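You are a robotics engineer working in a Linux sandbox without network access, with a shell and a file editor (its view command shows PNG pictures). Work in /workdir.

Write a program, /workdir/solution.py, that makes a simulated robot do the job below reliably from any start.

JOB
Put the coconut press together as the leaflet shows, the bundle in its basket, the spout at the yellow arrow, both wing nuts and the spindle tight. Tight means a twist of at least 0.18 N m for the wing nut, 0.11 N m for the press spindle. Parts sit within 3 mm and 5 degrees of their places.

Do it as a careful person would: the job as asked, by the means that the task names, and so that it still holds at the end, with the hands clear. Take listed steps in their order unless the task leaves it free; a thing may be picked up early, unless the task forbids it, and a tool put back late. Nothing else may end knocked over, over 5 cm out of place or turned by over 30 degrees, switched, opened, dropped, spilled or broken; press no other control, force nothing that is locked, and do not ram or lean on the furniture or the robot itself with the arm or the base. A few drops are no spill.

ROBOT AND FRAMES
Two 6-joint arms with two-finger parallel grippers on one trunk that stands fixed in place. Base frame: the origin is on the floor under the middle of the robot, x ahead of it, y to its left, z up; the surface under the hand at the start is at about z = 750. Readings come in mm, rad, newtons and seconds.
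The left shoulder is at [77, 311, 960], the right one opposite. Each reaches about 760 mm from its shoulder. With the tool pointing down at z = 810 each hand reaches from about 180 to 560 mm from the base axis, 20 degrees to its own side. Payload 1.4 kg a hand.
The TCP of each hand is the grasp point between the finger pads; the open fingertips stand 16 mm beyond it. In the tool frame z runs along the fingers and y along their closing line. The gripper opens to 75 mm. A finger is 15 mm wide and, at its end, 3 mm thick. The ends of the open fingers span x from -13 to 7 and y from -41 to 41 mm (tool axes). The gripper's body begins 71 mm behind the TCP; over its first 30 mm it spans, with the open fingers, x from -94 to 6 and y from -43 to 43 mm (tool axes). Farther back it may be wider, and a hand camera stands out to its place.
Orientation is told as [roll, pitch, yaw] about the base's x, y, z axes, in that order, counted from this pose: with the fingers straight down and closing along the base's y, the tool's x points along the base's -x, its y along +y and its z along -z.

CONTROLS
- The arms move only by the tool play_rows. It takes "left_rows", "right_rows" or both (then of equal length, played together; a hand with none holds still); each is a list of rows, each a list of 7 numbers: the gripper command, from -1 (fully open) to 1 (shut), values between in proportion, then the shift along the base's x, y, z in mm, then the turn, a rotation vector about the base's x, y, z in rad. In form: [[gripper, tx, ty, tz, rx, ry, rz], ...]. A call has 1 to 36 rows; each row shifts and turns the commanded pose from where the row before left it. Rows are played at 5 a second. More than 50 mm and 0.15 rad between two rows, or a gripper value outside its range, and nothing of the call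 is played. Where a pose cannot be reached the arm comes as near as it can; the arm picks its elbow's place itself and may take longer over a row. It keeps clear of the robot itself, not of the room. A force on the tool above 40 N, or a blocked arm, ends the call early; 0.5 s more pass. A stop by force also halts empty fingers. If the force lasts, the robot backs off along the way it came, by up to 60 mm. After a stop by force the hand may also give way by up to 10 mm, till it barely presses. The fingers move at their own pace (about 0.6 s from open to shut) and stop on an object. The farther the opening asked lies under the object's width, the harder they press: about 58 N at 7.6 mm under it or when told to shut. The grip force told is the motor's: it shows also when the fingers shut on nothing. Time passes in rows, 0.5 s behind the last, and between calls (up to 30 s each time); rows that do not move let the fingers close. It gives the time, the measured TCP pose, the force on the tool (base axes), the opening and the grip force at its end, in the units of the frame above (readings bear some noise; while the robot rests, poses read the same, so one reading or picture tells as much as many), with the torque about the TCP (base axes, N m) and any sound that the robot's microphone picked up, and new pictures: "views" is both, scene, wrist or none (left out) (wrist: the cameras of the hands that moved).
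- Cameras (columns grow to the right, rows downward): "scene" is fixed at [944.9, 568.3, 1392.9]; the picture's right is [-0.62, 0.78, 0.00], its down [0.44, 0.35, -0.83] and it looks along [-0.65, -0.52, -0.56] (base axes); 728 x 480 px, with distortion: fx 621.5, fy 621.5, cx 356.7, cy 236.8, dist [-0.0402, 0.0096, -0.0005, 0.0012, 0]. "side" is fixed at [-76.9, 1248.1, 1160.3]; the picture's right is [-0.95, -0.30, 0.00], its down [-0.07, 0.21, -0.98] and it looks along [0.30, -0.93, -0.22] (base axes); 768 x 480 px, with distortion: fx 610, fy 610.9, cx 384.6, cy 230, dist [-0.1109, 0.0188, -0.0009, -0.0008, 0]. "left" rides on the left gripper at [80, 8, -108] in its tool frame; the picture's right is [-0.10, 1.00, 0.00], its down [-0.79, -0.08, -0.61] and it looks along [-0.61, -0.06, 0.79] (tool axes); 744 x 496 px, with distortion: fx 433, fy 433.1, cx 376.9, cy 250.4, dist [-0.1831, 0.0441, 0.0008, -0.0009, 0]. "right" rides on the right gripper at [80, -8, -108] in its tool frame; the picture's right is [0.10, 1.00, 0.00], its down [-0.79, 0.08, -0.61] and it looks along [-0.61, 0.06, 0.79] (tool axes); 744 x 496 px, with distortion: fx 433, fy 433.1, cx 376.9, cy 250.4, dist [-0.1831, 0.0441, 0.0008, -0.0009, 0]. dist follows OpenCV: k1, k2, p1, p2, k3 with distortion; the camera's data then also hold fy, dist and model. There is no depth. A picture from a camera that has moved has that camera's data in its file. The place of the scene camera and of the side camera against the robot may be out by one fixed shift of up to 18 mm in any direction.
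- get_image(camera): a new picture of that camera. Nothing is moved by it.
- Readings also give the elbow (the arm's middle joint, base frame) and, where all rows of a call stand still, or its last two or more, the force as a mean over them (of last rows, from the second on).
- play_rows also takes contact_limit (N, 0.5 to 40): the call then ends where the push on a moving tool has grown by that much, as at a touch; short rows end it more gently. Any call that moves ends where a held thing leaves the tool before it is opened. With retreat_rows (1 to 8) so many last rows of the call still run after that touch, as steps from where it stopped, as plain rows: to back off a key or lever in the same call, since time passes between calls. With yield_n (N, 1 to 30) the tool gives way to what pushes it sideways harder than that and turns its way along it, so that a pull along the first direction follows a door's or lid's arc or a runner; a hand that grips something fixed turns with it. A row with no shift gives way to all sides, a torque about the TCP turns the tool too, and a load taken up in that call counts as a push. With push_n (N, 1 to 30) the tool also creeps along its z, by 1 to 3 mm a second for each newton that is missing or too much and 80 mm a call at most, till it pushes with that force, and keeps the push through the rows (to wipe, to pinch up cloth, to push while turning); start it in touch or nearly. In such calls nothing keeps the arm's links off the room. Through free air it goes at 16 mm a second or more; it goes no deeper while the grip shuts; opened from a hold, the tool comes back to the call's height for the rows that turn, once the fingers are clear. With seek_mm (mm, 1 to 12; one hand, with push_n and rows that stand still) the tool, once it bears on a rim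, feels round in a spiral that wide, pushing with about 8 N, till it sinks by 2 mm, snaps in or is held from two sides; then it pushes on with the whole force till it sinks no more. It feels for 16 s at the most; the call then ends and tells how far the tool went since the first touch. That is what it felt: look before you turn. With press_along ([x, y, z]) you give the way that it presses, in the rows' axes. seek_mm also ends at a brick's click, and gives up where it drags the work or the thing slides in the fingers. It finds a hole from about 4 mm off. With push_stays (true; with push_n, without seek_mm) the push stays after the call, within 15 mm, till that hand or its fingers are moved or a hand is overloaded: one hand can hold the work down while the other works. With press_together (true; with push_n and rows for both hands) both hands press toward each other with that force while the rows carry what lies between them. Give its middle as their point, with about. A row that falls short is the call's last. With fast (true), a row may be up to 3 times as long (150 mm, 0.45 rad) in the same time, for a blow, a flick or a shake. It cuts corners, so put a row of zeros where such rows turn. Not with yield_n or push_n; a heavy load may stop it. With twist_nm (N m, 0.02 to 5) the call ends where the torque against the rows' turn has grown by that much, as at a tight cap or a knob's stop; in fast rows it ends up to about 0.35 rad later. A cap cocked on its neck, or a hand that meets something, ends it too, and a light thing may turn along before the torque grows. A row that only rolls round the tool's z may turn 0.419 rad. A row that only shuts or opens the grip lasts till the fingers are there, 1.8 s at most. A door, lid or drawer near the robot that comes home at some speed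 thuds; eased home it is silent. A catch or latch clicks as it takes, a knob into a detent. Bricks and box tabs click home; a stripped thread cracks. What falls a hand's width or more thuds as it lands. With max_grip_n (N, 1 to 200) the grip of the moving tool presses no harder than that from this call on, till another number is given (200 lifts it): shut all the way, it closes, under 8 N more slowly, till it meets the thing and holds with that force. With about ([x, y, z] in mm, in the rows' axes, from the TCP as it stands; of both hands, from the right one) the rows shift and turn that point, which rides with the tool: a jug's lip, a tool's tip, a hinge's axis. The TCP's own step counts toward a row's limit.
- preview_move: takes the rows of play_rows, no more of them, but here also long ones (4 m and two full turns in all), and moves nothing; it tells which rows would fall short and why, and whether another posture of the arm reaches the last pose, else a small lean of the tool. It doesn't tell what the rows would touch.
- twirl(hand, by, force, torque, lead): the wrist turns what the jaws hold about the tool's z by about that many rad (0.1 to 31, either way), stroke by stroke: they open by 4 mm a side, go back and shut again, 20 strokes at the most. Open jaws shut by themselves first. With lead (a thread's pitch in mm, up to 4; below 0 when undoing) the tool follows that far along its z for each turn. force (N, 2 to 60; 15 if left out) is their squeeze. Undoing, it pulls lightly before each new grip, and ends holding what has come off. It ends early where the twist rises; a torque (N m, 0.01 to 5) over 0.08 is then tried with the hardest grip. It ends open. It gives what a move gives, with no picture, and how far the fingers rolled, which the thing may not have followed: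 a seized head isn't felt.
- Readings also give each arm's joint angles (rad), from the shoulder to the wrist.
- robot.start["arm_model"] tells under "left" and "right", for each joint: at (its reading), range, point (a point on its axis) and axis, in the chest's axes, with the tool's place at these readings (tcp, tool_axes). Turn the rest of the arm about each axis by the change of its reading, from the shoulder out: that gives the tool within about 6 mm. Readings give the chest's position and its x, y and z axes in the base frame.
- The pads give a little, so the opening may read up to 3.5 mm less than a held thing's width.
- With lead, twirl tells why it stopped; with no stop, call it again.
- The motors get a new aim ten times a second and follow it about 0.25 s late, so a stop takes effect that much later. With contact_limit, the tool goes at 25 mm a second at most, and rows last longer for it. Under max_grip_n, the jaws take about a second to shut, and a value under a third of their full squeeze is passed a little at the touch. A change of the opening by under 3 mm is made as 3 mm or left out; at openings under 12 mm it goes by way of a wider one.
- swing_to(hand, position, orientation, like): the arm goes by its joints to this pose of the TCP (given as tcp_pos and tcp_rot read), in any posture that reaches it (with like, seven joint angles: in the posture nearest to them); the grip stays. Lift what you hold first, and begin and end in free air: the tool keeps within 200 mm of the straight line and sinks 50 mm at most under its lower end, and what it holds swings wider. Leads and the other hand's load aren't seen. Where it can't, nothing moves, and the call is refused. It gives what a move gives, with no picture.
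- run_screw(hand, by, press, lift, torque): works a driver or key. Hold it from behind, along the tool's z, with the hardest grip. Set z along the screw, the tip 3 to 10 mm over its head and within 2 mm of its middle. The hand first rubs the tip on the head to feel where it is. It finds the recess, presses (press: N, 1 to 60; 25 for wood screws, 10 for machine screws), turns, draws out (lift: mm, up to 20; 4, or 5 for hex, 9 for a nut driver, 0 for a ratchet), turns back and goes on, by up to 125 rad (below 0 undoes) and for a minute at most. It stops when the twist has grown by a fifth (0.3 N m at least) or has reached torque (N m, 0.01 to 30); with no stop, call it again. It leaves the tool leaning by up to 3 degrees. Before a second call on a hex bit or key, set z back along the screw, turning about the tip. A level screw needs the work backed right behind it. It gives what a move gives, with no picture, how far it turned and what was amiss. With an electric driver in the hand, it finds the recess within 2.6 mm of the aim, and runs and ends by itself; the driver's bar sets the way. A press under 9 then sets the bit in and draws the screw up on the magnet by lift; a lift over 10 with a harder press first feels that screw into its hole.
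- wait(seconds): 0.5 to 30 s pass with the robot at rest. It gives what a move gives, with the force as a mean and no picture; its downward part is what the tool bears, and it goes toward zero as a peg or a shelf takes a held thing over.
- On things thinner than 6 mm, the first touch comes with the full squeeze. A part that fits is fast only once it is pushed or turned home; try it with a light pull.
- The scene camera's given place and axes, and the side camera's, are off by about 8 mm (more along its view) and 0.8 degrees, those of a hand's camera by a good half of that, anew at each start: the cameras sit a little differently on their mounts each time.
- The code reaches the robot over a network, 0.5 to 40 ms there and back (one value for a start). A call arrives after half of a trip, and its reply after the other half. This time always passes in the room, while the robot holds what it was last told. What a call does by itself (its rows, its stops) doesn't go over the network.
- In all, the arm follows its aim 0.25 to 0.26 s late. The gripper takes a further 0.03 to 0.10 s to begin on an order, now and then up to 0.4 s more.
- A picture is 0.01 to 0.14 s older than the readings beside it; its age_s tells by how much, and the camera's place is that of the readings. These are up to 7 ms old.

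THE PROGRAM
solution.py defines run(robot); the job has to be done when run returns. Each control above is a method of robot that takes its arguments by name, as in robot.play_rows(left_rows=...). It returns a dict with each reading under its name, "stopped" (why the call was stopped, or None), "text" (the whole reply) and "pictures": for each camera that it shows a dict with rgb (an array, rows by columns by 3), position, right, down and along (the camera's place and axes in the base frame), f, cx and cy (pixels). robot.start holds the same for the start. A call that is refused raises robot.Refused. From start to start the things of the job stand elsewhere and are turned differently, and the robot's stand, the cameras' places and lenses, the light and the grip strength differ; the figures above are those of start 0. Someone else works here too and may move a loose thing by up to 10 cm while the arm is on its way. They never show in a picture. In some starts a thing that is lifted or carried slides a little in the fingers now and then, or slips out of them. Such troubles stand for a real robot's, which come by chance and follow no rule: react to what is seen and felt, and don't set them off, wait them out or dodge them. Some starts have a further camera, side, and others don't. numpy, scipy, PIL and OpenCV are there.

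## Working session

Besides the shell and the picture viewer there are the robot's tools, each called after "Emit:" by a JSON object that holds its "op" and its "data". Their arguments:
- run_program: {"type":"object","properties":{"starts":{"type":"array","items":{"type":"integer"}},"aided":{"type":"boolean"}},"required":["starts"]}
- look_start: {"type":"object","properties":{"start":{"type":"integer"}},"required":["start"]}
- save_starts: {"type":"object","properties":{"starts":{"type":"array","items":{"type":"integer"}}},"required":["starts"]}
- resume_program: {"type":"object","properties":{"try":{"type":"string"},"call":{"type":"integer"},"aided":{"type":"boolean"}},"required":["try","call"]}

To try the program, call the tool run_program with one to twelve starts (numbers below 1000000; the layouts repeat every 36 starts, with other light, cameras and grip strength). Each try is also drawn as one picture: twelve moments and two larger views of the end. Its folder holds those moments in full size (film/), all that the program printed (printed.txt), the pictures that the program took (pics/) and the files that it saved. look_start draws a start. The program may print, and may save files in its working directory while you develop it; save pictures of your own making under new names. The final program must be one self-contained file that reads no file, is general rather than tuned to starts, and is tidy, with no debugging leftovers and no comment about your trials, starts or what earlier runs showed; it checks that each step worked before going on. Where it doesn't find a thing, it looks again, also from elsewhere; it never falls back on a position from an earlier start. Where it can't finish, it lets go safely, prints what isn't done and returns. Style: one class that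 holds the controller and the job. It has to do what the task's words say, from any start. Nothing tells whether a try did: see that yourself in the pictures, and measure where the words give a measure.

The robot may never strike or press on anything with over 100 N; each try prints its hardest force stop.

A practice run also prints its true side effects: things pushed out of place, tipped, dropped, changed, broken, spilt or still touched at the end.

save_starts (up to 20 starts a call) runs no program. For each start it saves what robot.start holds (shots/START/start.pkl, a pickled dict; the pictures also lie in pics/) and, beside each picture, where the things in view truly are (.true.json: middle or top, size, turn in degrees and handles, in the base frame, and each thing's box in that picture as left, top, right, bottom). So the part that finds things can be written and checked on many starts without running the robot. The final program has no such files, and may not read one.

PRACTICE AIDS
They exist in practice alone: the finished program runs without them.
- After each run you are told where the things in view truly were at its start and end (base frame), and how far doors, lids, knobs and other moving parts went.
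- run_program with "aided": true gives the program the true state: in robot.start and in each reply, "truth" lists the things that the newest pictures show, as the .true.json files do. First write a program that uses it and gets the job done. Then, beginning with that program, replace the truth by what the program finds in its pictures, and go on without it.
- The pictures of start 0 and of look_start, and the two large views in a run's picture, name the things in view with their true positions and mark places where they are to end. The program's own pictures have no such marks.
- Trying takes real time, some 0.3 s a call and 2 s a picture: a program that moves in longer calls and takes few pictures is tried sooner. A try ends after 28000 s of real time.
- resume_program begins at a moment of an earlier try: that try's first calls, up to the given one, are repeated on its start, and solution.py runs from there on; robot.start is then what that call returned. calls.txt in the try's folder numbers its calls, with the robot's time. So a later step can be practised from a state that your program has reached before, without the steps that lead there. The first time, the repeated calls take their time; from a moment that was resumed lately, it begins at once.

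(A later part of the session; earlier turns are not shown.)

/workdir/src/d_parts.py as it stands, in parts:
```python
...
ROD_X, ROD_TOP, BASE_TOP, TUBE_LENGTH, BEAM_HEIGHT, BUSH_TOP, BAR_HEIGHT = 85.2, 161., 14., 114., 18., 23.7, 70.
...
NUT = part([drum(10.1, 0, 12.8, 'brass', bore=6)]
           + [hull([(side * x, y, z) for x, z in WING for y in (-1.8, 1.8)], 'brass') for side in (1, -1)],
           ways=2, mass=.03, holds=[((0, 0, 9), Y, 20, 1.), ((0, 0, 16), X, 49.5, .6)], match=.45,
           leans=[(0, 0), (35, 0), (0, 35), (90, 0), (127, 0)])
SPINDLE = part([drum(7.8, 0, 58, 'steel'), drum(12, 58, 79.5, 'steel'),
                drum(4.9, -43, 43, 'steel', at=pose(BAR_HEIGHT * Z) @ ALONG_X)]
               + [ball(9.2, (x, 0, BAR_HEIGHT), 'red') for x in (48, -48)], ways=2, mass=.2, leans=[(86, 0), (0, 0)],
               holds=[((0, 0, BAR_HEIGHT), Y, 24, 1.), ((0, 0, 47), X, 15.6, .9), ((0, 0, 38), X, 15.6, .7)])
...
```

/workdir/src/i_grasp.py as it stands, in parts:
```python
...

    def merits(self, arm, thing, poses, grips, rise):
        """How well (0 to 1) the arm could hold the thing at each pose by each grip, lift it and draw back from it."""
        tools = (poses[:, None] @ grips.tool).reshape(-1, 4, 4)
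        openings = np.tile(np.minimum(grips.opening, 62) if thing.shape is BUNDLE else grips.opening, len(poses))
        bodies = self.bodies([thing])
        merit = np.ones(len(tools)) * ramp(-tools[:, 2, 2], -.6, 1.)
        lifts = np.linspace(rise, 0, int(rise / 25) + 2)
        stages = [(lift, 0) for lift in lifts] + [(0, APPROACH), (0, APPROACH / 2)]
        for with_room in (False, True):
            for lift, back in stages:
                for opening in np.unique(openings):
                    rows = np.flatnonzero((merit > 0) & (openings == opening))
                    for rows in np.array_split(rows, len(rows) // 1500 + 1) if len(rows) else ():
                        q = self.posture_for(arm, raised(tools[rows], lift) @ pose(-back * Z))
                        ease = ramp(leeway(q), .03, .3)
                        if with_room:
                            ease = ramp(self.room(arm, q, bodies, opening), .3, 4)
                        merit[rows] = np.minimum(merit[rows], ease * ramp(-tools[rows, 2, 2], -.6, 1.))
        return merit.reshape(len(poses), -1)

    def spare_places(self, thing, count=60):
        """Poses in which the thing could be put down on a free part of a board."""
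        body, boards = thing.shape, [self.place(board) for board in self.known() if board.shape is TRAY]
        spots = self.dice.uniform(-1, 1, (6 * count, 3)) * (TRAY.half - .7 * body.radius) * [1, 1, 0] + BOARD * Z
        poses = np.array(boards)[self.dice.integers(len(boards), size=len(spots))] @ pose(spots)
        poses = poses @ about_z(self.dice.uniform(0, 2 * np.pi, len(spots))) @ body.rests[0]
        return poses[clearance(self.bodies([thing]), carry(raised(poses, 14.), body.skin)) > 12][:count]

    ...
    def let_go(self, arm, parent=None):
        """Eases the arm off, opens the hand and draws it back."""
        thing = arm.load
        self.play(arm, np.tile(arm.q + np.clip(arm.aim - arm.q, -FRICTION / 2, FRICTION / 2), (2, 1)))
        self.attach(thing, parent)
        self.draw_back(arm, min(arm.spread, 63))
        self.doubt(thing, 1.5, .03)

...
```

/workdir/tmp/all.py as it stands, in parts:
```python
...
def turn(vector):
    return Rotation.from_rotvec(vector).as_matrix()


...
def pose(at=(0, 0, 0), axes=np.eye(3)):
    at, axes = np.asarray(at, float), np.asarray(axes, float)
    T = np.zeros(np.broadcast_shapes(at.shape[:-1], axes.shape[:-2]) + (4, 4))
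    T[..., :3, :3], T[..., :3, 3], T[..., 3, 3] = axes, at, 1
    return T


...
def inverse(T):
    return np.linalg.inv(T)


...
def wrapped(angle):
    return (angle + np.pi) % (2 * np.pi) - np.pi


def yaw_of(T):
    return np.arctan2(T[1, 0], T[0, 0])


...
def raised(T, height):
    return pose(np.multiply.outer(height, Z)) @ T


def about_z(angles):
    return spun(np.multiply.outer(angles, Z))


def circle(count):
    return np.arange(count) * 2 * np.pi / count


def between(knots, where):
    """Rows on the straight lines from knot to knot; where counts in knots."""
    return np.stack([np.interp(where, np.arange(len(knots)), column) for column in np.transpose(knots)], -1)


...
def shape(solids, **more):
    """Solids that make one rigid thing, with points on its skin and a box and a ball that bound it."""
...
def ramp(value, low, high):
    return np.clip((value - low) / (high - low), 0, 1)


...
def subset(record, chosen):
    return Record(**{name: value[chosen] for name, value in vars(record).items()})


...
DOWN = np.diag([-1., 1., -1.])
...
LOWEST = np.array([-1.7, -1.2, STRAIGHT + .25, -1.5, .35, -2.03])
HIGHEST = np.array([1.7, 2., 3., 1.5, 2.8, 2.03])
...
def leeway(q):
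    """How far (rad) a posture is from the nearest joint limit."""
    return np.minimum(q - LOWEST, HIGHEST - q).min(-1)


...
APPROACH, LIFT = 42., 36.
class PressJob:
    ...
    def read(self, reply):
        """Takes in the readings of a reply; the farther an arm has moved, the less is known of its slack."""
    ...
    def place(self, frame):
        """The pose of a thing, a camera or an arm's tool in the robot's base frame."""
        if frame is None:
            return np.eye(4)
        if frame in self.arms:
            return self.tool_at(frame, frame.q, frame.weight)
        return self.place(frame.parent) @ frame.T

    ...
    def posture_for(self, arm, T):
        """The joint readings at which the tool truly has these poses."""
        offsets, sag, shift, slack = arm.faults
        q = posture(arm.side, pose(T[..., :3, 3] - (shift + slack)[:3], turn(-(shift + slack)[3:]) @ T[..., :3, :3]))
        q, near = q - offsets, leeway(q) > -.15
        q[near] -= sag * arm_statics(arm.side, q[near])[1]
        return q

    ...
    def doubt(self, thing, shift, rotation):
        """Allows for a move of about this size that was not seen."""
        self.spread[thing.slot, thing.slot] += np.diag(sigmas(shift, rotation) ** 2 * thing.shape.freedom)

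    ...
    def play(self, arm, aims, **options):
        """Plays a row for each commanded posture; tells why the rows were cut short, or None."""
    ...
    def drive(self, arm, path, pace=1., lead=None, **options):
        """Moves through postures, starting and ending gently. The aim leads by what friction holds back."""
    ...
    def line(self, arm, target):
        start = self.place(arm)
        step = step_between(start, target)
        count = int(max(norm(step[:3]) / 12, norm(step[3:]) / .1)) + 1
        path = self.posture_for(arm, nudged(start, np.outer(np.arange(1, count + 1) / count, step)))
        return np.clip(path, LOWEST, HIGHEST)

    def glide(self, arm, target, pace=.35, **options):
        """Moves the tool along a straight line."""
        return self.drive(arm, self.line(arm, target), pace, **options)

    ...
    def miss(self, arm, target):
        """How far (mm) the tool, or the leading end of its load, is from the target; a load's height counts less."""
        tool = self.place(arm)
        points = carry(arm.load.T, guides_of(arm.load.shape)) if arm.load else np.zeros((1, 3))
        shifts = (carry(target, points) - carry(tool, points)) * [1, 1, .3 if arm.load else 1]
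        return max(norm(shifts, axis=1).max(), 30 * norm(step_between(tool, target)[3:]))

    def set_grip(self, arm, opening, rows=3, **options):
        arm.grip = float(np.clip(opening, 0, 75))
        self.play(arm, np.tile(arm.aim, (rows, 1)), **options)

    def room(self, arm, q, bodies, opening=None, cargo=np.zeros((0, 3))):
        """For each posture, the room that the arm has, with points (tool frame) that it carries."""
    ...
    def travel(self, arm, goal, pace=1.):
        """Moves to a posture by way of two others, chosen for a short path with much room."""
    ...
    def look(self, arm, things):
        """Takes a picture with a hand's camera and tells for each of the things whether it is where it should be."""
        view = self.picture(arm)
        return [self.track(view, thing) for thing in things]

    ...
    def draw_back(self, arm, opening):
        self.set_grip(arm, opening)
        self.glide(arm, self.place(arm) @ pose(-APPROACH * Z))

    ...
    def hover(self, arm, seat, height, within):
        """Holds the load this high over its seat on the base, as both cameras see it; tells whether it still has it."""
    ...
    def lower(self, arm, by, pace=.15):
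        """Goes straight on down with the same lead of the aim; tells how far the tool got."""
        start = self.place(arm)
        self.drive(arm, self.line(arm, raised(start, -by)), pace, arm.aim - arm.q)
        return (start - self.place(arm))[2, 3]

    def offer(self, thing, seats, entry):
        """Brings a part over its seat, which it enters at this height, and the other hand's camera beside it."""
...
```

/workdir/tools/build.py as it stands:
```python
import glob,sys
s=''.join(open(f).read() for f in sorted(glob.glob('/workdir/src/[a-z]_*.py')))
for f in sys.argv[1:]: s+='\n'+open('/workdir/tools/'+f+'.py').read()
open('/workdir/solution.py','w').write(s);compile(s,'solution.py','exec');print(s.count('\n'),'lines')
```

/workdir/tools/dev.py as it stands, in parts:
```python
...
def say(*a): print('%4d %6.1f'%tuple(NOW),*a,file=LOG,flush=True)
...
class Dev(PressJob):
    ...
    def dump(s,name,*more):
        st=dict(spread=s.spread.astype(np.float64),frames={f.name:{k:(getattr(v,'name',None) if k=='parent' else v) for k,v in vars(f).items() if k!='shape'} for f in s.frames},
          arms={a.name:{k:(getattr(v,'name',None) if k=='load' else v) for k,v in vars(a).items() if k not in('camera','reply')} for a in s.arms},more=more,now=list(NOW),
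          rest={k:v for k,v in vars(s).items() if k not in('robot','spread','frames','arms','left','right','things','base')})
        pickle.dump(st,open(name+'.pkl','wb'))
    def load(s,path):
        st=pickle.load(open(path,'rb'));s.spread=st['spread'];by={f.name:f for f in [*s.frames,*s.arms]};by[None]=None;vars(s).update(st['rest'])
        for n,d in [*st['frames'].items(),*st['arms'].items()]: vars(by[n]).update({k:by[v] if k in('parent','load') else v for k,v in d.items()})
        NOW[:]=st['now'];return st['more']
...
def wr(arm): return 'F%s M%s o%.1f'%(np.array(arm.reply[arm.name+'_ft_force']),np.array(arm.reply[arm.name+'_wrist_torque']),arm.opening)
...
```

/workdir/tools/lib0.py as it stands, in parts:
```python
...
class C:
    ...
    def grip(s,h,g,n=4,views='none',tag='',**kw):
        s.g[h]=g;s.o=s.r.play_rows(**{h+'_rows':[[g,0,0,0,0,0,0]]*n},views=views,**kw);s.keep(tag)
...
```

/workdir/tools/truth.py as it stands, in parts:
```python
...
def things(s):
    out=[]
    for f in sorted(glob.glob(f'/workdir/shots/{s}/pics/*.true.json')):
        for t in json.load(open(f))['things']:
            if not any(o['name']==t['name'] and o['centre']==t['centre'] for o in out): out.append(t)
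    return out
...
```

View /workdir/tmp/m.png

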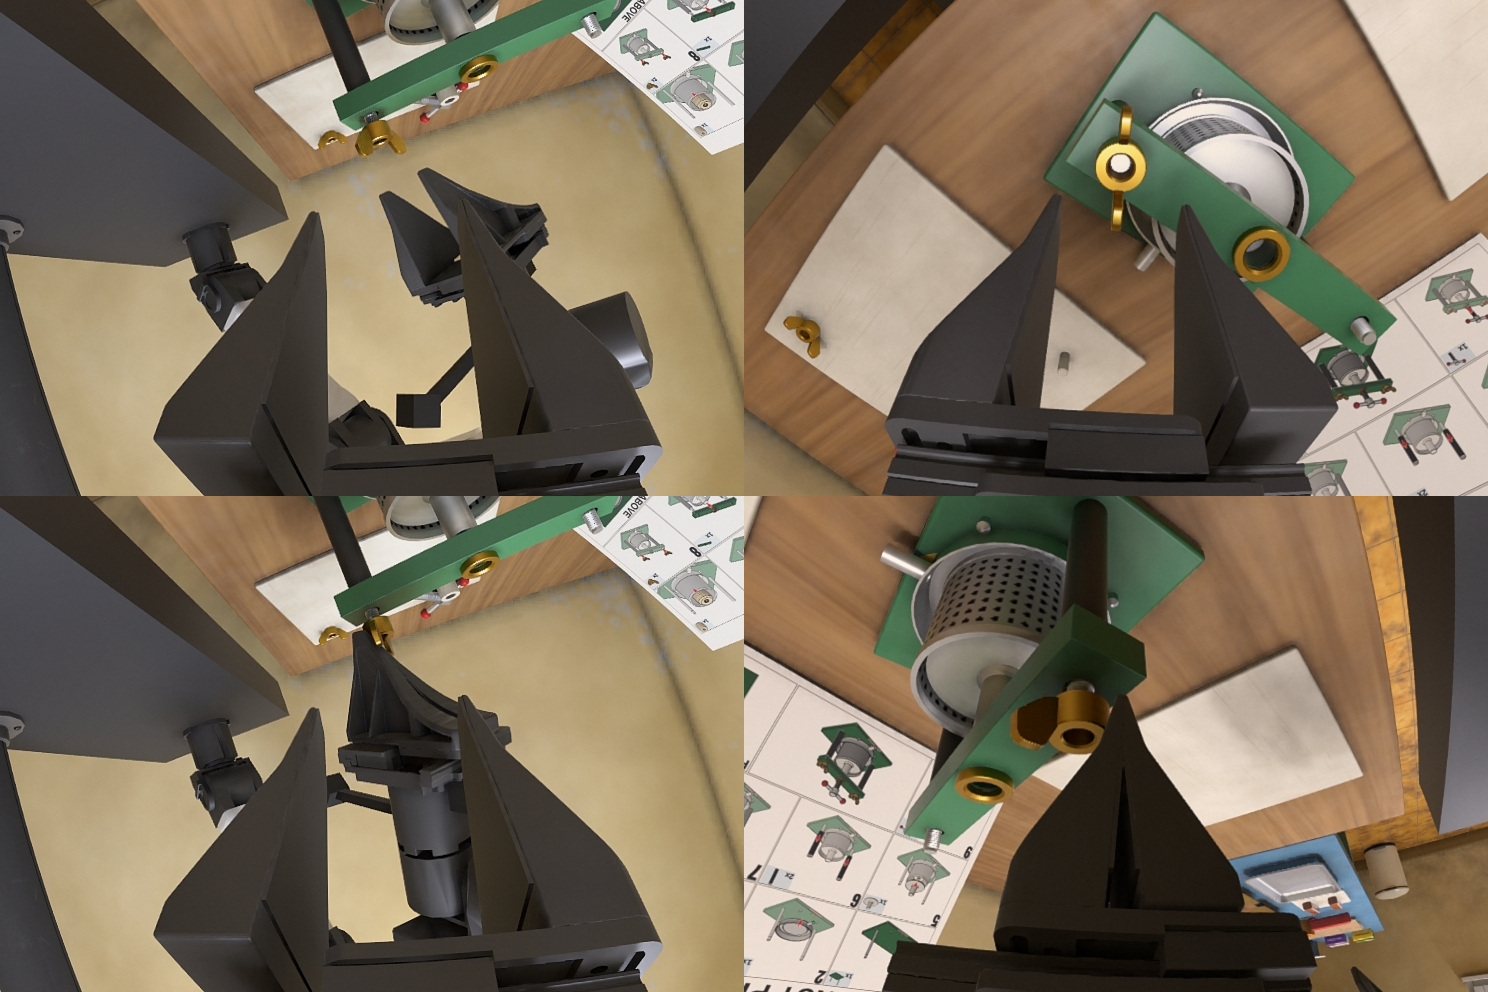

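```bash
cd /workdir && python3 - <<'E'
s=open('/workdir/src/i_grasp.py').read()
old=s[s.index("    def merits("):s.index("    def spare_places")]
new='''    def merits(self, arm, thing, poses, grips, rise, back=APPROACH, least=.3):
        """How well (0 to 1) the arm could hold the thing at each pose by each grip, lift it and draw back from it."""
        tools, openings = (poses[:, None] @ grips.tool).reshape(-1, 4, 4), np.tile(grips.opening, len(poses))
        bodies, merit = self.bodies([thing]), np.ones(len(tools)) * (tools[:, 2, 2] < .6)
        stages = [(lift, 0) for lift in np.linspace(rise, 0, int(rise / 25) + 2)] + [(0, back), (0, back / 2)] * (back > 0)
        for with_room in (False, True):
            for lift, back in stages:
                for opening in np.unique(openings):
                    rows = np.flatnonzero((merit > 0) & (openings == opening))
                    for rows in np.array_split(rows, len(rows) // 1500 + 1) if len(rows) else ():
                        q = self.posture_for(arm, raised(tools[rows], lift) @ pose(-back * Z))
                        ease = ramp(leeway(q), .03, .3)
                        if with_room:
                            ease = ramp(self.room(arm, q, bodies, opening), least, 4)
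                        merit[rows] = np.minimum(merit[rows], ease)
        return (merit * ramp(-tools[:, 2, 2], -.6, 1.)).reshape(len(poses), -1)

'''
s=s.replace(old,new)
open('/workdir/src/i_grasp.py','w').write(s)
s=open('/workdir/src/d_parts.py').read()
s+='''

def twisting_grips(holds):
    """Grips about a part's axis with the hand leaning by several angles; each hold is a height, a width and bearings."""
    found = [(pose(height * Z, turn(np.radians(bearing) * Z) @ turn(-lean * Y) @ DOWN) @ pose([-1.5, 0, -10.5]),
              width, opening)
             for height, width, opening, bearings in holds for bearing in np.r_[bearings, np.add(bearings, 180)]
             for lean in (.2, .4, .6, .72, .82)]
    return Record(**dict(zip(('tool', 'width', 'opening'), map(np.array, zip(*found)))))


NUT.twists = twisting_grips([(9.5, 20, 62, (-15, 0, 15)), (16, 49.5, 62, (83, 90, 97))])
SPINDLE.twists = twisting_grips([(BAR_HEIGHT + 4, 24, 40, np.arange(0, 180, 15))])
'''
open('/workdir/src/d_parts.py','w').write(s)
E
cat > src/k_screw.py <<'E'

    # ------------------------------------------------------------ screwing

    def upright(self, thing):
        """The pose of a part that sits on its thread: on the thread's axis, at the height and turn that it has."""
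        axis = min((ROD_X, 0, -ROD_X), key=lambda x: abs(x - thing.T[0, 3]))
        return self.place(self.base) @ pose([axis, 0, thing.T[2, 3]]) @ about_z(yaw_of(thing.T))

    def plan_stroke(self, arm, thing):
        """The grip from which the arm can turn the part farthest, and how far."""
        grips, angles = thing.shape.twists, np.arange(30) * .13
        merit = self.merits(arm, thing, self.upright(thing) @ about_z(-angles), grips, 14, 0, -3)
        worth = (np.minimum.accumulate(merit) ** .2).sum(0)
        best = worth.argmax()
        return Record(arm=arm, grip=subset(grips, best), worth=worth[best],
                      angle=.13 * (np.minimum.accumulate(merit[:, best]) > 0).sum() - .13)

    def arc(self, arm, thing, tool, start, end):
        """The postures in which the tool goes round the part's axis, from one angle to another."""
        axis = self.upright(thing)
        angles = np.linspace(start, end, int(abs(end - start) / .1) + 2)
        return np.clip(self.posture_for(arm, axis @ about_z(angles) @ inverse(axis) @ tool), LOWEST, HIGHEST)

    def regrip(self, arm, thing, grip):
        """Takes the open hand back round the part and down on it."""
        now, tool = self.place(arm), self.upright(thing) @ grip.tool
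        back = wrapped(yaw_of(now @ inverse(tool)) + 2) - 2
        self.drive(arm, np.vstack([self.line(arm, raised(now, 14)), self.arc(arm, thing, raised(tool, 14), back, 0)]))
        self.glide(arm, tool, .25)
E
cat > tools/e9.py <<'E'
def main(j):
    j.load('/workdir/runs/016_start0/cp_on.pkl')
    t=j.things['first nut'];arm=j.right
    j.let_go(arm,j.base)
    for k in range(24):
        j.doubt(t,[.1,.1,.7],[.005,.005,.1])
        if k%2==0: j.look(j.left,[j.base,t])
        t0=time.process_time();p=j.plan_stroke(arm,t);say('plan',p.grip.width,'%.0f'%(p.angle*57.3),p.grip.tool[:3,2],'cpu',time.process_time()-t0)
        if k==0: arm.grip=62;j.travel(arm,j.posture_for(arm,raised(j.upright(t)@p.grip.tool,14)))
        j.regrip(arm,t,p.grip);j.look(arm,[j.base,j.things['beam'],t]);j.miss(arm,j.upright(t)@p.grip.tool)
        j.set_grip(arm,0,5,max_grip_n=15);o=wr(arm)
        j.dump('cp_k%d'%k)
        start=j.place(arm);r=j.drive(arm,j.arc(arm,t,raised(start,-2),0,-p.angle),.8,twist_nm=.15)
        got=-yaw_of(j.place(arm)@inverse(start))%(2*np.pi)
        say('stroke',k,r,'got %.0f'%(got*57.3),o,wr(arm))
        t.T=t.T@about_z(-got)
        if r: break
        j.set_grip(arm,p.grip.opening)
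    j.dump('cp_down')
    j.look(j.left,[j.base,t])
E
python3 tools/build.py dev aid e9
```

```text
1420 lines
```

Emit:
{"op": "resume_program", "data": {"try": "016_start0", "call": 340, "aided": true}}

```text
start 0: the program ran to its end; ended at 839 s after 90 calls; force stops 0; side effects: press nut0 is still touched; picture: runs/018_start0/film.png
truly, at the start (base frame, mm): press base middle [390.0, 26.0, 830.0], turned 18.0 degrees; spouted drip pan middle [469.0, 241.0, 770.0], turned -70.0 degrees; punched press basket middle [294.0, 282.0, 795.0], turned 101.0 degrees; grated coconut bundle middle [225.0, 395.0, 784.0], turned -132.0 degrees; pressing plate middle [405.0, 471.0, 783.0], turned 98.0 degrees; spacer tube middle [461.0, -179.0, 815.0], turned -83.0 degrees; spacer tube middle [469.0, -239.0, 815.0], turned -83.0 degrees; cross beam middle [527.0, -202.0, 770.0], turned -79.0 degrees; wing nut middle [269.0, -248.0, 770.0], turned -149.0 degrees; wing nut middle [280.0, -373.0, 770.0], turned 165.0 degrees; press spindle middle [454.0, -357.0, 769.0], turned 51.0 degrees; coconut press parts board middle [384.0, 326.0, 754.0], turned -86.0 degrees; coconut press parts board middle [383.0, -275.0, 769.0], turned -83.0 degrees
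truly, at the end (base frame, mm): press base middle [390.0, 26.0, 830.0], turned 18.0 degrees; spouted drip pan middle [394.0, 13.0, 777.0], turned 18.0 degrees; punched press basket middle [390.0, 26.0, 806.0], turned -127.0 degrees; pressing plate middle [389.0, 26.0, 851.0], turned 138.0 degrees; spacer tube middle [471.0, 53.0, 822.0], turned -100.0 degrees; spacer tube middle [310.0, 0.0, 822.0], turned -132.0 degrees; cross beam middle [391.0, 26.0, 891.0], turned -161.0 degrees; wing nut middle [309.0, -1.0, 909.0], turned 129.0 degrees; wing nut middle [280.0, -373.0, 770.0], turned 165.0 degrees; press spindle middle [454.0, -357.0, 769.0], turned 51.0 degrees; coconut press parts board middle [384.0, 326.0, 754.0], turned -86.0 degrees; coconut press parts board middle [383.0, -275.0, 769.0], turned -83.0 degrees; coconut press leaflet middle [700.0, 16.0, 883.0], turned -90.0 degrees
```

```bash
cd /workdir; grep -v -E "see . (pan|basket|bundle|plate|.* tube|.* board|beam|socket|spindle|second nut|leaflet|base)" runs/018_start0/log.txt | cut -c1-250
```

```text
 344  539.1  see l first nut True m0.72 w66 [-0.1 -1.6 -0.6 0.1 -0.1 -0.4] -> [309.5  -0.8 906.1] y137.7 l0.3
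 344  539.1 plan 20.0 216 [ 0.19  0.05 -0.98] cpu 0.18566059099999993
 345  546.2 travel r [309.  -2. 940.]  err [-0.1 -1.7 -0.3 -0.1 0.1 -0.3] cpu0.1
 348  549.2  see r first nut True m0.52 w143 [0.3 0.4 0.5 0.1 -0.4 0.4] -> [309.6  -0.3 906.3] y137.9 l0.3
 348  549.2   miss [-0.4 -2.2 -0.1 -0.2 -0.0 -0.4] [  5.  11.   8. -11.  -5.   6.]
 351  564.8 stroke 0 None got 216 F[ 0.4 -0.9  0.5] M[ 0.03 -0.04  0.01] o20.1 F[-0.6 -2.8  0.2] M[-0.04  0.06  0.07] o19.8
 352  566.3 plan 20.0 179 [-0.19 -0.05 -0.98] cpu 0.188865112
 355  574.2  see r first nut True m0.66 w140 [0.5 -0.7 0.2 -0.6 0.2 13.9] -> [309.6  -0.5 905.9] y-64.1 l0.1
 355  574.2   miss [-0.7 -1.3 -0.7 -0.2 0.1 -13.8] [ 3.  2.  3. -5.  5.  8.]
 357  587.5 stroke 1 None got 178 F[-0.5 -0.8 -0.8] M[-0.03 -0.02 -0.04] o19.4 F[-1.8 -2.2 -0.8] M[-0.05 -0.03  0.05] o19.4
 359  589.0  see l first nut True m0.67 w59 [0.6 -1.6 -2.2 0.4 -0.2 0.9] -> [309.7  -0.4 904.4] y118.4 l0.2
 359  589.0 plan 20.0 194 [ 0.19  0.05 -0.98] cpu 0.19553515499999996
 362  597.4  see r first nut True m0.62 w140 [0.4 -0.3 1.0 -0.5 -0.1 0.2] -> [309.7  -0.3 904.6] y118.5 l0.2
 362  597.4   miss [-0.1 -1.6 -0.1 -0.2 0.0 -0.2] [  3.   3.   9. -10.   1.   6.]
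 364  610.1 stroke 2 None got 194 F[0.8 0.8 0.4] M[-0.04  0.01 -0.03] o20.1 F[-1.5 -1.7  0.5] M[-0.01 -0.07  0.07] o19.8
 365  611.4 plan 20.0 186 [-0.19 -0.05 -0.98] cpu 0.20484389800000002
 368  619.3  see r first nut True m0.66 w139 [0.1 -0.4 -0.1 0.0 0.2 13.4] -> [309.7  -0.4 904.2] y-61.8 l0.2
 368  619.3   miss [0.4 -1.2 0.7 -0.2 -0.1 -13.7] [ 2.  9. 10. -9.  4.  2.]
 370  632.6 stroke 3 None got 186 F[0.2 0.7 0.2] M[0.   0.02 0.01] o19.8 F[-0.9 -1.7  0.2] M[-0.03  0.07  0.07] o19.8
 372  633.9  see l first nut True m0.65 w59 [0.3 -0.5 -1.5 0.2 0.3 0.9] -> [309.7  -0.4 903.1] y113.2 l0.3
 372  633.9 plan 20.0 194 [ 0.19  0.05 -0.98] cpu 0.1963749650000004
 375  642.0  see r first nut True m0.62 w144 [0.3 -0.4 0.8 -0.3 0.0 0.6] -> [309.7  -0.4 903.2] y113.5 l0.4
 375  642.0   miss [-0.1 -1.3 1.3 -0.2 -0.0 -0.7] [  2.   3.  13. -12.   2.   2.]
 377  654.8 stroke 4 None got 193 F[-0.3 -0.2  0.1] M[0.03 0.02 0.03] o20.1 F[-1.4 -2.2  0.6] M[-0.04 -0.02  0.08] o19.8
 378  656.1 plan 20.0 179 [-0.19 -0.05 -0.98] cpu 0.20282966800000013
 381  663.9  see r first nut True m0.65 w140 [0.2 -0.6 0.1 0.2 -0.2 14.2] -> [309.7  -0.5 902.8] y-65.7 l0.2
 381  663.9   miss [-0.2 -0.8 0.6 -0.1 0.0 -14.0] [  1.  -0.   9. -10.   2.  -2.]
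 383  677.5 stroke 5 None got 179 F[1.6 1.6 1.9] M[-0.03  0.02 -0.01] o19.4 F[-1.3 -2.2  0.4] M[-0.04  0.04  0.06] o19.4
 385  678.8  see l first nut True m0.66 w56 [0.1 -1.6 -1.9 0.2 -0.1 1.1] -> [309.6  -0.4 901.6] y116.8 l0.2
 385  678.8 plan 20.0 194 [ 0.19  0.05 -0.98] cpu 0.19953135600000005
 388  687.1  see r first nut True m0.58 w144 [0.4 -0.3 0.8 -0.2 -0.1 0.3] -> [309.7  -0.4 901.7] y116.9 l0.2
 388  687.1   miss [0.0 -0.2 1.2 -0.1 -0.1 0.1] [ -1.   6.  15. -13.  -2.  -1.]
 390  700.6 stroke 6 None got 193 F[-0.9 -0.4  2.1] M[-0.02  0.02 -0.02] o20.1 F[-1.4 -2.3 -1.8] M[ 0.05 -0.05  0.01] o19.8
 391  701.9 plan 20.0 179 [-0.19 -0.05 -0.98] cpu 0.21498484299999987
 394  709.8  see r first nut True m0.65 w140 [0.3 -0.6 0.0 0.1 -0.1 13.7] -> [309.7  -0.4 901.1] y-62.8 l0.1
 394  709.8   miss [-0.2 -1.0 0.6 -0.1 -0.2 -13.8] [-2. 10.  4. -3.  0. -2.]
 396  724.0 stroke 7 None got 179 F[-0.9 -0.3  1. ] M[-0.07  0.02  0.02] o19.4 F[-0.3  0.3 -1.3] M[ 0.02 -0.1   0.06] o19.4
 398  725.5  see l first nut True m0.64 w60 [0.5 -1.1 -1.4 0.7 -0.4 1.0] -> [309.7  -0.4 900.2] y119.4 l0.2
 398  725.5 plan 20.0 201 [ 0.19  0.05 -0.98] cpu 0.22320375599999975
 401  733.8  see r first nut True m0.55 w144 [0.2 -0.0 -0.3 -0.1 0.3 0.5] -> [309.8  -0.5 900.1] y119.7 l0.3
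 401  733.8   miss [0.5 -1.7 0.8 -0.2 0.1 -0.3] [ 4. 14.  7. -8.  5.  3.]
 403  747.2 stroke 8 None got 201 F[0.4 0.7 0.8] M[-0.06  0.    0.03] o20.1 F[-1.4 -2.  -0.3] M[-0.05  0.01  0.05] o19.8
 404  748.5 plan 20.0 179 [-0.19 -0.05 -0.98] cpu 0.22838612799999947
 407  756.5  see r first nut True m0.64 w149 [0.1 -0.8 0.4 0.0 -0.2 13.3] -> [309.8  -0.6 899.8] y-67.8 l0.2
 407  756.5   miss [-0.2 -1.2 1.8 -0.1 -0.2 -13.1] [  1.  13.   9. -11.   2.   9.]
 409  774.1 stroke 9 None got 178 F[ 0.2 -0.2  1.2] M[-0.05 -0.01 -0.02] o19.8 F[ 0.7 -0.1  1. ] M[ 0.02 -0.04  0.05] o19.8
 411  775.4  see l first nut True m0.68 w59 [0.7 -1.6 -1.9 0.1 -0.2 1.8] -> [309.9  -0.5 898.7] y115.6 l0.3
 411  775.4 plan 20.0 194 [ 0.19  0.05 -0.98] cpu 0.23166775899999958
 414  783.9  see r first nut True m0.58 w144 [-0.2 -0.1 0.1 -0.0 -0.4 0.2] -> [309.8  -0.5 898.7] y115.7 l0.1
 414  783.9   miss [-1.1 -2.3 1.4 -0.2 -0.1 -0.1] [  1.  15.   5. -11.  -2.   5.]
 416  797.1 stroke 10 None got 194 F[-0.1  0.4  0.8] M[-0.04  0.    0.02] o20.1 F[ 0.2 -1.  -1.2] M[ 0.04 -0.05  0.03] o19.8
 417  798.4 plan 20.0 179 [-0.19 -0.05 -0.98] cpu 0.22166738499999994
 420  806.5  see r first nut True m0.67 w137 [-0.1 -0.2 -0.4 0.2 -0.2 14.8] -> [309.8  -0.6 898.3] y-63.2 l0.2
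 420  806.5   miss [0.5 -1.1 1.5 -0.0 -0.1 -14.8] [ 2. 12.  9. -8. -2. -1.]
 422  822.4 stroke 11 None got 178 F[-0.6 -0.2  0.1] M[ 0.06 -0.06  0.01] o19.8 F[0.  0.5 1.3] M[-0.01 -0.05  0.1 ] o20.1
 424  823.9  see l first nut True m0.65 w63 [0.0 -0.9 -1.4 0.4 -0.4 10.6] -> [309.7  -0.6 897.4] y129.4 l0.3
 424  823.9 plan 20.0 209 [ 0.19  0.05 -0.98] cpu 0.2152940430000001
 427  832.6  see r first nut True m0.53 w146 [0.2 -0.2 0.2 -0.1 -0.4 0.6] -> [309.7  -0.6 897.4] y129.8 l0.4
 427  832.6   miss [-0.2 -1.4 1.1 0.1 -0.2 -0.6] [ 3. 13.  8. -8.  2. -4.]
 429  839.0 TEXT play_rows stopped in row 6 (right hand): the torque grew by the amount asked; the commanded pose is now the measured one
 429  839.0 stroke 12 stopped in row 6 (right hand): the torque grew by the amount asked; the commanded pose is now the measured one got 17 F[-0.9 -0.2  0.8] M[ 0.01 -0.05  0.  ] o20.1 F[-0.2 -0.3  1.1] M[-0.01  0.01 -0.05] o19.8
 430  839.0  see l first nut None m0.34 w23 [-1.6 -0.5 -0.6 0.3 -1.2 0.3] -> [309.7  -0.7 897.4] y112.8 l0.4
 430  839.0 cpu 5.887739558
```

```bash
cd /workdir && sed -n 360,372p runs/018_start0/calls.txt; cat > tools/e9.py <<'E'
def main(j):
    j.load('/workdir/runs/018_start0/cp_k12.pkl')
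    t=j.things['first nut'];arm=j.right
    j.set_grip(arm,0,5,max_grip_n=200);say(wr(arm))
    start=j.place(arm);q=j.arc(arm,t,start,0,-1.2);q=between(q,np.linspace(0,len(q)-1,41))
    lead=arm.aim-arm.q
    for k in range(1,26):
        r=j.play(arm,np.tile(q[k]+lead,(4,1)))
        say('step %.1f'%(k*.03*57.3),r,'got %.1f'%(-57.3*yaw_of(j.place(arm)@inverse(start))),wr(arm))
        if k%5==0:
            j.doubt(t,.1,[.005,.005,.1]);j.doubt(j.base,1,.02);j.look(j.left,[j.base,t]);j.look(arm,[j.base,t])
        if r or 'crack' in arm.reply['text']: break
E
python3 tools/build.py dev aid e9
```

```text
360 595.8 s play_rows
361 597.4 s play_rows
362 597.4 s get_image
363 601.8 s play_rows
364 610.1 s play_rows
365 611.4 s play_rows
366 617.7 s play_rows
367 619.3 s play_rows
368 619.3 s get_image
369 623.7 s play_rows
370 632.6 s play_rows
371 633.9 s play_rows
372 633.9 s get_image
1412 lines
```

Emit:
{"op": "resume_program", "data": {"try": "018_start0", "call": 428, "aided": true}}

```text
start 0: the program ran to its end; ended at 872 s after 36 calls; force stops 0; side effects: press nut0 is still touched; picture: runs/019_start0/film.png
truly, at the start (base frame, mm): press base middle [390.0, 26.0, 830.0], turned 18.0 degrees; spouted drip pan middle [469.0, 241.0, 770.0], turned -70.0 degrees; punched press basket middle [294.0, 282.0, 795.0], turned 101.0 degrees; grated coconut bundle middle [225.0, 395.0, 784.0], turned -132.0 degrees; pressing plate middle [405.0, 471.0, 783.0], turned 98.0 degrees; spacer tube middle [461.0, -179.0, 815.0], turned -83.0 degrees; spacer tube middle [469.0, -239.0, 815.0], turned -83.0 degrees; cross beam middle [527.0, -202.0, 770.0], turned -79.0 degrees; wing nut middle [269.0, -248.0, 770.0], turned -149.0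 degrees; wing nut middle [280.0, -373.0, 770.0], turned 165.0 degrees; press spindle middle [454.0, -357.0, 769.0], turned 51.0 degrees; coconut press parts board middle [384.0, 326.0, 754.0], turned -86.0 degrees; coconut press parts board middle [383.0, -275.0, 769.0], turned -83.0 degrees
truly, at the end (base frame, mm): press base middle [390.0, 26.0, 830.0], turned 18.0 degrees; spouted drip pan middle [394.0, 13.0, 777.0], turned 18.0 degrees; punched press basket middle [390.0, 26.0, 806.0], turned -127.0 degrees; pressing plate middle [389.0, 26.0, 851.0], turned 137.0 degrees; spacer tube middle [471.0, 53.0, 822.0], turned -100.0 degrees; spacer tube middle [310.0, 0.0, 822.0], turned -132.0 degrees; cross beam middle [391.0, 26.0, 891.0], turned -161.0 degrees; wing nut middle [309.0, -1.0, 909.0], turned 117.0 degrees; wing nut middle [280.0, -373.0, 770.0], turned 165.0 degrees; press spindle middle [454.0, -357.0, 769.0], turned 51.0 degrees; coconut press parts board middle [384.0, 326.0, 754.0], turned -86.0 degrees; coconut press parts board middle [383.0, -275.0, 769.0], turned -83.0 degrees; coconut press leaflet middle [700.0, 16.0, 883.0], turned -90.0 degrees
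```

```bash
cd /workdir; cat runs/019_start0/log.txt | cut -c1-250
```

```text
 429  838.6 F[0.5 0.5 1.2] M[ 0.02 -0.03  0.  ] o19.8
 430  839.9 step 1.7 None got 0.5 F[ 0.  -0.1  1.7] M[ 0.12 -0.01  0.13] o19.8
 431  841.2 step 3.4 None got 2.0 F[-0.8 -0.8  0.4] M[ 0.15 -0.13  0.15] o19.8
 432  842.5 step 5.2 None got 4.4 F[ 0.4 -0.1  0.4] M[ 0.12 -0.09  0.08] o19.8
 433  843.8 step 6.9 None got 5.9 F[1.5 0.5 1.6] M[ 0.07 -0.09  0.08] o19.8
 434  845.1 step 8.6 None got 7.6 F[1.  1.1 2. ] M[-0.06  0.06  0.05] o19.4
 435  845.1  see l base True m0.69 w35 [0.8 -0.8 -0.4 -0.0 -0.0 0.0] -> [390.4  25.9 750. ] y18.3 l0.2
 435  845.1  see l first nut True m0.55 w32 [0.3 -1.3 -0.5 -0.7 -0.5 -0.5] -> [310.3  -1.1 897.4] y129.3 l0.4
 436  845.1  see r base True m0.75 w70 [-0.2 -0.0 0.7 0.0 -0.2 -0.1] -> [390.3  25.9 750. ] y18.3 l0.2
 436  845.1  see r first nut True m0.55 w121 [-0.5 0.4 -0.2 0.0 0.2 -0.5] -> [309.9  -0.8 897.4] y128.4 l0.3
 437  846.6 step 10.3 None got 9.6 F[1.1 1.1 1.3] M[-0.04  0.03  0.02] o19.4
 438  847.9 step 12.0 None got 11.6 F[-0.1  1.3  1.8] M[-0.02  0.    0.04] o19.4
 439  849.2 step 13.8 None got 13.2 F[0.8 0.4 2. ] M[ 0.1  -0.1   0.05] o19.0
 440  850.5 step 15.5 None got 14.6 F[1.7 1.1 1.4] M[-0.03  0.02  0.09] o19.0
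 441  851.9 step 17.2 None got 15.9 F[0.3 0.9 0.9] M[ 0.14 -0.12  0.19] o19.0
 442  851.9  see l base True m0.69 w36 [0.7 -0.8 -0.5 0.0 0.0 -0.1] -> [390.5  25.9 750. ] y18.3 l0.2
 442  851.9  see l first nut True m0.54 w35 [0.7 -0.7 -0.1 -0.7 -0.1 2.2] -> [310.6  -1.1 897.4] y129.8 l0.2
 443  851.9  see r base True m0.72 w64 [-1.0 0.7 0.4 -0.1 0.2 -0.0] -> [390.6  26.  750. ] y18.2 l0.2
 443  851.9  see r first nut True m0.63 w109 [-0.9 0.1 -0.6 0.2 0.1 -1.2] -> [310.   -0.9 897.4] y128.0 l0.2
 444  853.3 step 18.9 None got 17.4 F[ 1.  -0.5  1. ] M[ 0.06 -0.04  0.21] o19.0
 445  854.6 step 20.6 None got 18.9 F[1.2 0.1 2.5] M[ 0.08 -0.05  0.19] o19.0
 446  855.9 step 22.3 None got 20.8 F[ 1.2 -0.4  0.4] M[ 0.09 -0.08  0.26] o19.0
 447  857.2 step 24.1 None got 21.9 F[1.4 0.7 2.8] M[0.05 0.01 0.29] o19.0
 448  858.6 step 25.8 None got 23.6 F[1.5 0.4 0.3] M[ 0.05 -0.06  0.3 ] o19.0
 449  858.6  see l base True m0.67 w40 [0.8 -1.0 -0.5 -0.0 0.0 -0.1] -> [390.9  25.6 750. ] y18.3 l0.2
 449  858.6  see l first nut None m0.54 w25 [0.1 -0.6 -0.4 0.1 -0.1 -4.4] -> [310.5  -1.3 897.4] y128.1 l0.3
 450  858.6  see r base True m0.76 w78 [0.1 -0.4 -0.2 -0.0 0.1 -0.1] -> [391.   25.5 750. ] y18.2 l0.2
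 450  858.6  see r first nut True m0.67 w111 [-0.2 0.4 -0.5 0.1 -0.3 -6.0] -> [310.6  -1.3 897.4] y122.0 l0.4
 451  860.0 step 27.5 None got 25.3 F[2.1 1.5 1.8] M[0.05 0.08 0.36] o19.0
 452  861.3 step 29.2 None got 26.8 F[1.7 1.2 1.6] M[0.09 0.03 0.33] o19.0
 453  862.6 step 30.9 None got 28.2 F[2.1 0.7 2.7] M[0.   0.04 0.41] o19.0
 454  864.0 step 32.7 None got 29.6 F[1.3 0.5 1.9] M[ 0.07 -0.17  0.41] o19.4
 455  865.3 step 34.4 None got 31.1 F[1.1 0.4 0.6] M[0.04 0.02 0.46] o19.4
 456  865.3  see l base True m0.70 w38 [-0.3 -0.4 -0.1 0.1 0.0 -0.1] -> [390.7  25.2 750. ] y18.1 l0.2
 456  865.3  see l first nut True m0.56 w37 [-0.3 -0.5 -0.1 -0.4 -0.4 -3.9] -> [309.9  -1.4 897.4] y118.2 l0.5
 457  865.3  see r base True m0.77 w70 [1.1 -0.3 0.2 0.0 -0.1 -0.1] -> [390.6  25.2 750. ] y18.1 l0.2
 457  865.3  see r first nut True m0.69 w118 [0.1 0.2 -0.3 -0.1 0.1 -0.7] -> [310.   -1.4 897.4] y117.9 l0.6
 458  866.7 step 36.1 None got 32.9 F[2.1 0.7 2.1] M[0.03 0.07 0.45] o19.4
 459  868.0 step 37.8 None got 34.6 F[1.2 0.4 1.5] M[0.02 0.08 0.45] o19.4
 460  869.4 step 39.5 None got 36.5 F[1.3 0.8 1.5] M[0.   0.06 0.42] o19.4
 461  870.7 step 41.3 None got 38.5 F[2.9 1.3 3.4] M[-0.03  0.1   0.39] o19.8
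 462  872.0 step 43.0 None got 40.4 F[1.7 1.4 1.7] M[ 0.03 -0.1   0.35] o19.8
 463  872.0  see l base True m0.64 w42 [0.1 -0.0 -0.2 0.0 0.0 0.2] -> [390.5  25.5 750. ] y18.2 l0.2
 463  872.0  see l first nut True m0.59 w45 [-0.2 -0.8 -0.4 0.1 -0.1 -1.8] -> [309.8  -1.3 897.4] y116.2 l0.6
 464  872.0  see r base True m0.82 w86 [0.1 -0.4 -0.2 -0.1 0.1 -0.1] -> [390.4  25.5 750. ] y18.1 l0.2
 464  872.0  see r first nut True m0.63 w130 [0.2 -0.2 0.3 0.1 0.5 -0.0] -> [309.8  -1.3 897.4] y116.2 l0.5
 464  872.0 cpu 1.473948993
```

```bash
cd /workdir && cat > tools/e9.py <<'E'
def main(j):
    j.load('/workdir/runs/018_start0/cp_k12.pkl')
    t=j.things['first nut'];arm=j.right
    j.set_grip(arm,62,max_grip_n=200)
    all_=NUT.twists;NUT.twists=subset(all_,(all_.width>40)&(np.abs(all_.tool[:,0,1])>.999));p=j.plan_stroke(arm,t);NUT.twists=all_
    j.regrip(arm,t,p.grip);j.set_grip(arm,0,5);say(wr(arm),p.angle)
    start=j.place(arm);q=j.arc(arm,t,start,0,-1.6);q=between(q,np.linspace(0,len(q)-1,21))
    lead=arm.aim-arm.q
    for k in range(1,int(min(p.angle/.08,18))):
        r=j.play(arm,np.tile(q[k]+lead,(4,1)))
        say('step %.1f'%(k*.08*57.3),r,'got %.1f'%(-57.3*yaw_of(j.place(arm)@inverse(start))),wr(arm))
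        if k%4==0:
            j.doubt(t,.1,[.005,.005,.25]);j.doubt(j.base,1,.02);j.look(arm,[j.base,t])
        if r or 'crack' in arm.reply['text']: break
    j.play(arm,np.tile(arm.q,(2,1)));j.draw_back(arm,62)
    t=j.things['spindle'];seats=pose([0,0,126])@about_z(circle(24))
    j.dump('cp_spindle')
    arm,seat=j.offer(t,seats,27)
    j.hover(arm,seat,31,.7);j.dump('cp_hover')
    for k in range(3): j.lower(arm,7,.1)
    for v in j.arms: j.look(v,[j.base,t])
    j.dump('cp_on')
    j.let_go(arm,j.base)
    for v in j.arms: j.look(v,[j.base,t])
    j.dump('cp_free')
E
python3 tools/build.py dev aid e9
```

```text
1425 lines
```

Emit:
{"op": "resume_program", "data": {"try": "018_start0", "call": 428, "aided": true}}

```text
start 0: the program ran to its end; ended at 878 s after 22 calls; force stops 0; side effects: none; picture: runs/020_start0/film.png
truly, at the start (base frame, mm): press base middle [390.0, 26.0, 830.0], turned 18.0 degrees; spouted drip pan middle [469.0, 241.0, 770.0], turned -70.0 degrees; punched press basket middle [294.0, 282.0, 795.0], turned 101.0 degrees; grated coconut bundle middle [225.0, 395.0, 784.0], turned -132.0 degrees; pressing plate middle [405.0, 471.0, 783.0], turned 98.0 degrees; spacer tube middle [461.0, -179.0, 815.0], turned -83.0 degrees; spacer tube middle [469.0, -239.0, 815.0], turned -83.0 degrees; cross beam middle [527.0, -202.0, 770.0], turned -79.0 degrees; wing nut middle [269.0, -248.0, 770.0], turned -149.0 degrees; wing nut middle [280.0, -373.0, 770.0], turned 165.0 degrees; press spindle middle [454.0, -357.0, 769.0], turned 51.0 degrees; coconut press parts board middle [384.0, 326.0, 754.0], turned -86.0 degrees; coconut press parts board middle [383.0, -275.0, 769.0], turned -83.0 degrees
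truly, at the end (base frame, mm): press base middle [390.0, 26.0, 830.0], turned 18.0 degrees; spouted drip pan middle [394.0, 13.0, 777.0], turned 18.0 degrees; punched press basket middle [390.0, 26.0, 806.0], turned -127.0 degrees; pressing plate middle [389.0, 26.0, 851.0], turned 137.0 degrees; spacer tube middle [471.0, 53.0, 822.0], turned -100.0 degrees; spacer tube middle [310.0, 0.0, 822.0], turned -132.0 degrees; cross beam middle [391.0, 26.0, 891.0], turned -161.0 degrees; wing nut middle [309.0, -1.0, 909.0], turned 176.0 degrees; wing nut middle [280.0, -373.0, 770.0], turned 165.0 degrees; press spindle middle [454.0, -357.0, 769.0], turned 51.0 degrees; coconut press parts board middle [383.0, -275.0, 769.0], turned -83.0 degrees; coconut press parts board middle [384.0, 326.0, 754.0], turned -86.0 degrees
  arm, seat = self.fetch(thing, seats, entry + 18)
                ~~~~~~~~~~^^^^^^^^^^^^^^^^^^^^^^^^^^
  File "solution.py", line 1197, in fetch
    plan = self.plan_grip(thing, self.place(self.base) @ seats, rise)
  File "solution.py", line 1375, in g
    t0=time.process_time();r=f(s,*a,**k);say(name,*[x.name for x in a if hasattr(x,'name')],'=>',show(s,r,*a),'cpu%.1f'%(time.process_time()-t0));return r
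                             ~^^^^^^^^^^
  File "solution.py", line 1119, in plan_grip
    raise RuntimeError(f'no hand can take the {thing.name}')
RuntimeError: no hand can take the spindle
```

```bash
cd /workdir; grep -v -E "see . (pan|basket|bundle|plate|.* tube|.* board|beam|socket|second nut|leaflet)|  miss" runs/020_start0/log.txt | cut -c1-250
```

```text
 433  853.7 F[1.4 1.1 2.9] M[0.1  0.15 0.  ] o48.6 1.8200000000000003
 434  855.0 step 4.6 None got 3.4 F[ 0.  -1.3  1.1] M[0.26 0.16 0.21] o48.6
 435  856.3 step 9.2 None got 7.3 F[-0.5 -1.6  1.2] M[0.27 0.13 0.26] o48.6
 436  857.6 step 13.8 None got 11.0 F[ 0.9 -1.5  0.5] M[0.31 0.12 0.37] o48.6
 437  858.9 step 18.3 None got 14.9 F[1.9 0.6 2.4] M[0.1  0.05 0.53] o48.6
 438  858.9  see r base True m0.65 w252 [0.7 -0.8 0.1 -0.0 0.0 -0.3] -> [390.4  25.7 750. ] y17.9 l0.2
 438  858.9  see r first nut True m0.68 w162 [-0.7 -0.0 0.4 -0.6 0.5 -14.6] -> [309.8  -0.6 897.3] y115.0 l0.1
 439  860.4 step 22.9 None got 18.7 F[1.4 0.3 2.4] M[0.08 0.02 0.61] o48.6
 440  861.7 step 27.5 None got 22.9 F[ 0.9 -0.3  2. ] M[0.04 0.03 0.72] o48.3
 441  863.0 step 32.1 None got 28.5 F[2.4 0.6 2.2] M[ 0.   -0.08  0.52] o48.3
 442  864.4 step 36.7 None got 34.9 F[ 0.2 -0.9  0.1] M[-0.02  0.    0.17] o47.5
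 443  864.4  see r base True m0.76 w256 [0.6 -0.1 0.0 0.0 0.0 0.0] -> [390.8  25.6 750. ] y17.9 l0.2
 443  864.4  see r first nut True m0.64 w164 [-0.4 -0.1 0.3 0.1 0.5 -5.1] -> [310.2  -0.8 897.3] y109.9 l0.2
 444  865.8 TEXT play_rows stopped in row 3 (right hand): the held thing left the tool; the commanded pose is now the measured one
 444  865.8 step 41.3 stopped in row 3 (right hand): the held thing left the tool; the commanded pose is now the measured one got 44.6 F[ 0.5 -1.1  1.8] M[ 0.28 -0.1  -0.45] o31.2
 448  874.7 travel l [ 304.  413. 1046.]  err [0.7 -0.1 0.7 -0.2 -0.0 0.3] cpu0.1
 449  878.1 travel r [ 449. -379.  872.]  err [-0.5 0.0 0.2 0.2 -1.2 2.4] cpu0.1
 450  878.1  see r spindle True m0.55 w214 [-0.4 -0.5 0.4 2.5 0.2 0.6] -> [ 422.5 -333.6  767. ] y51.3 l88.5
 450  878.1 Traceback (most recent call last):
  File "solution.py", line 1369, in run
    try: main(j)
         ~~~~^^^
  File "solution.py", line 1418, in main
    arm,seat=j.offer(t,seats,27)
             ~~~~~~~^^^^^^^^^^^^
  File "solution.py", line 1254, in offer
    arm, seat = self.fetch(thing, seats, entry + 18)
                ~~~~~~~~~~^^^^^^^^^^^^^^^^^^^^^^^^^^
  File "solution.py", line 1197, in fetch
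    plan = self.plan_grip(thing, self.place(self.base) @ seats, rise)
  File "solution.py", line 1375, in g
    t0=time.process_time();r=f(s,*a,**k);say(name,*[x.name for x in a if hasattr(x,'name')],'=>',show(s,r,*a),'cpu%.1f'%(time.process_time()-t0));return r
                             ~^^^^^^^^^^
  File "solution.py", line 1119, in plan_grip
    raise RuntimeError(f'no hand can take the {thing.name}')
RuntimeError: no hand can take the spindle

 450  878.1 cpu 1.270435777
```

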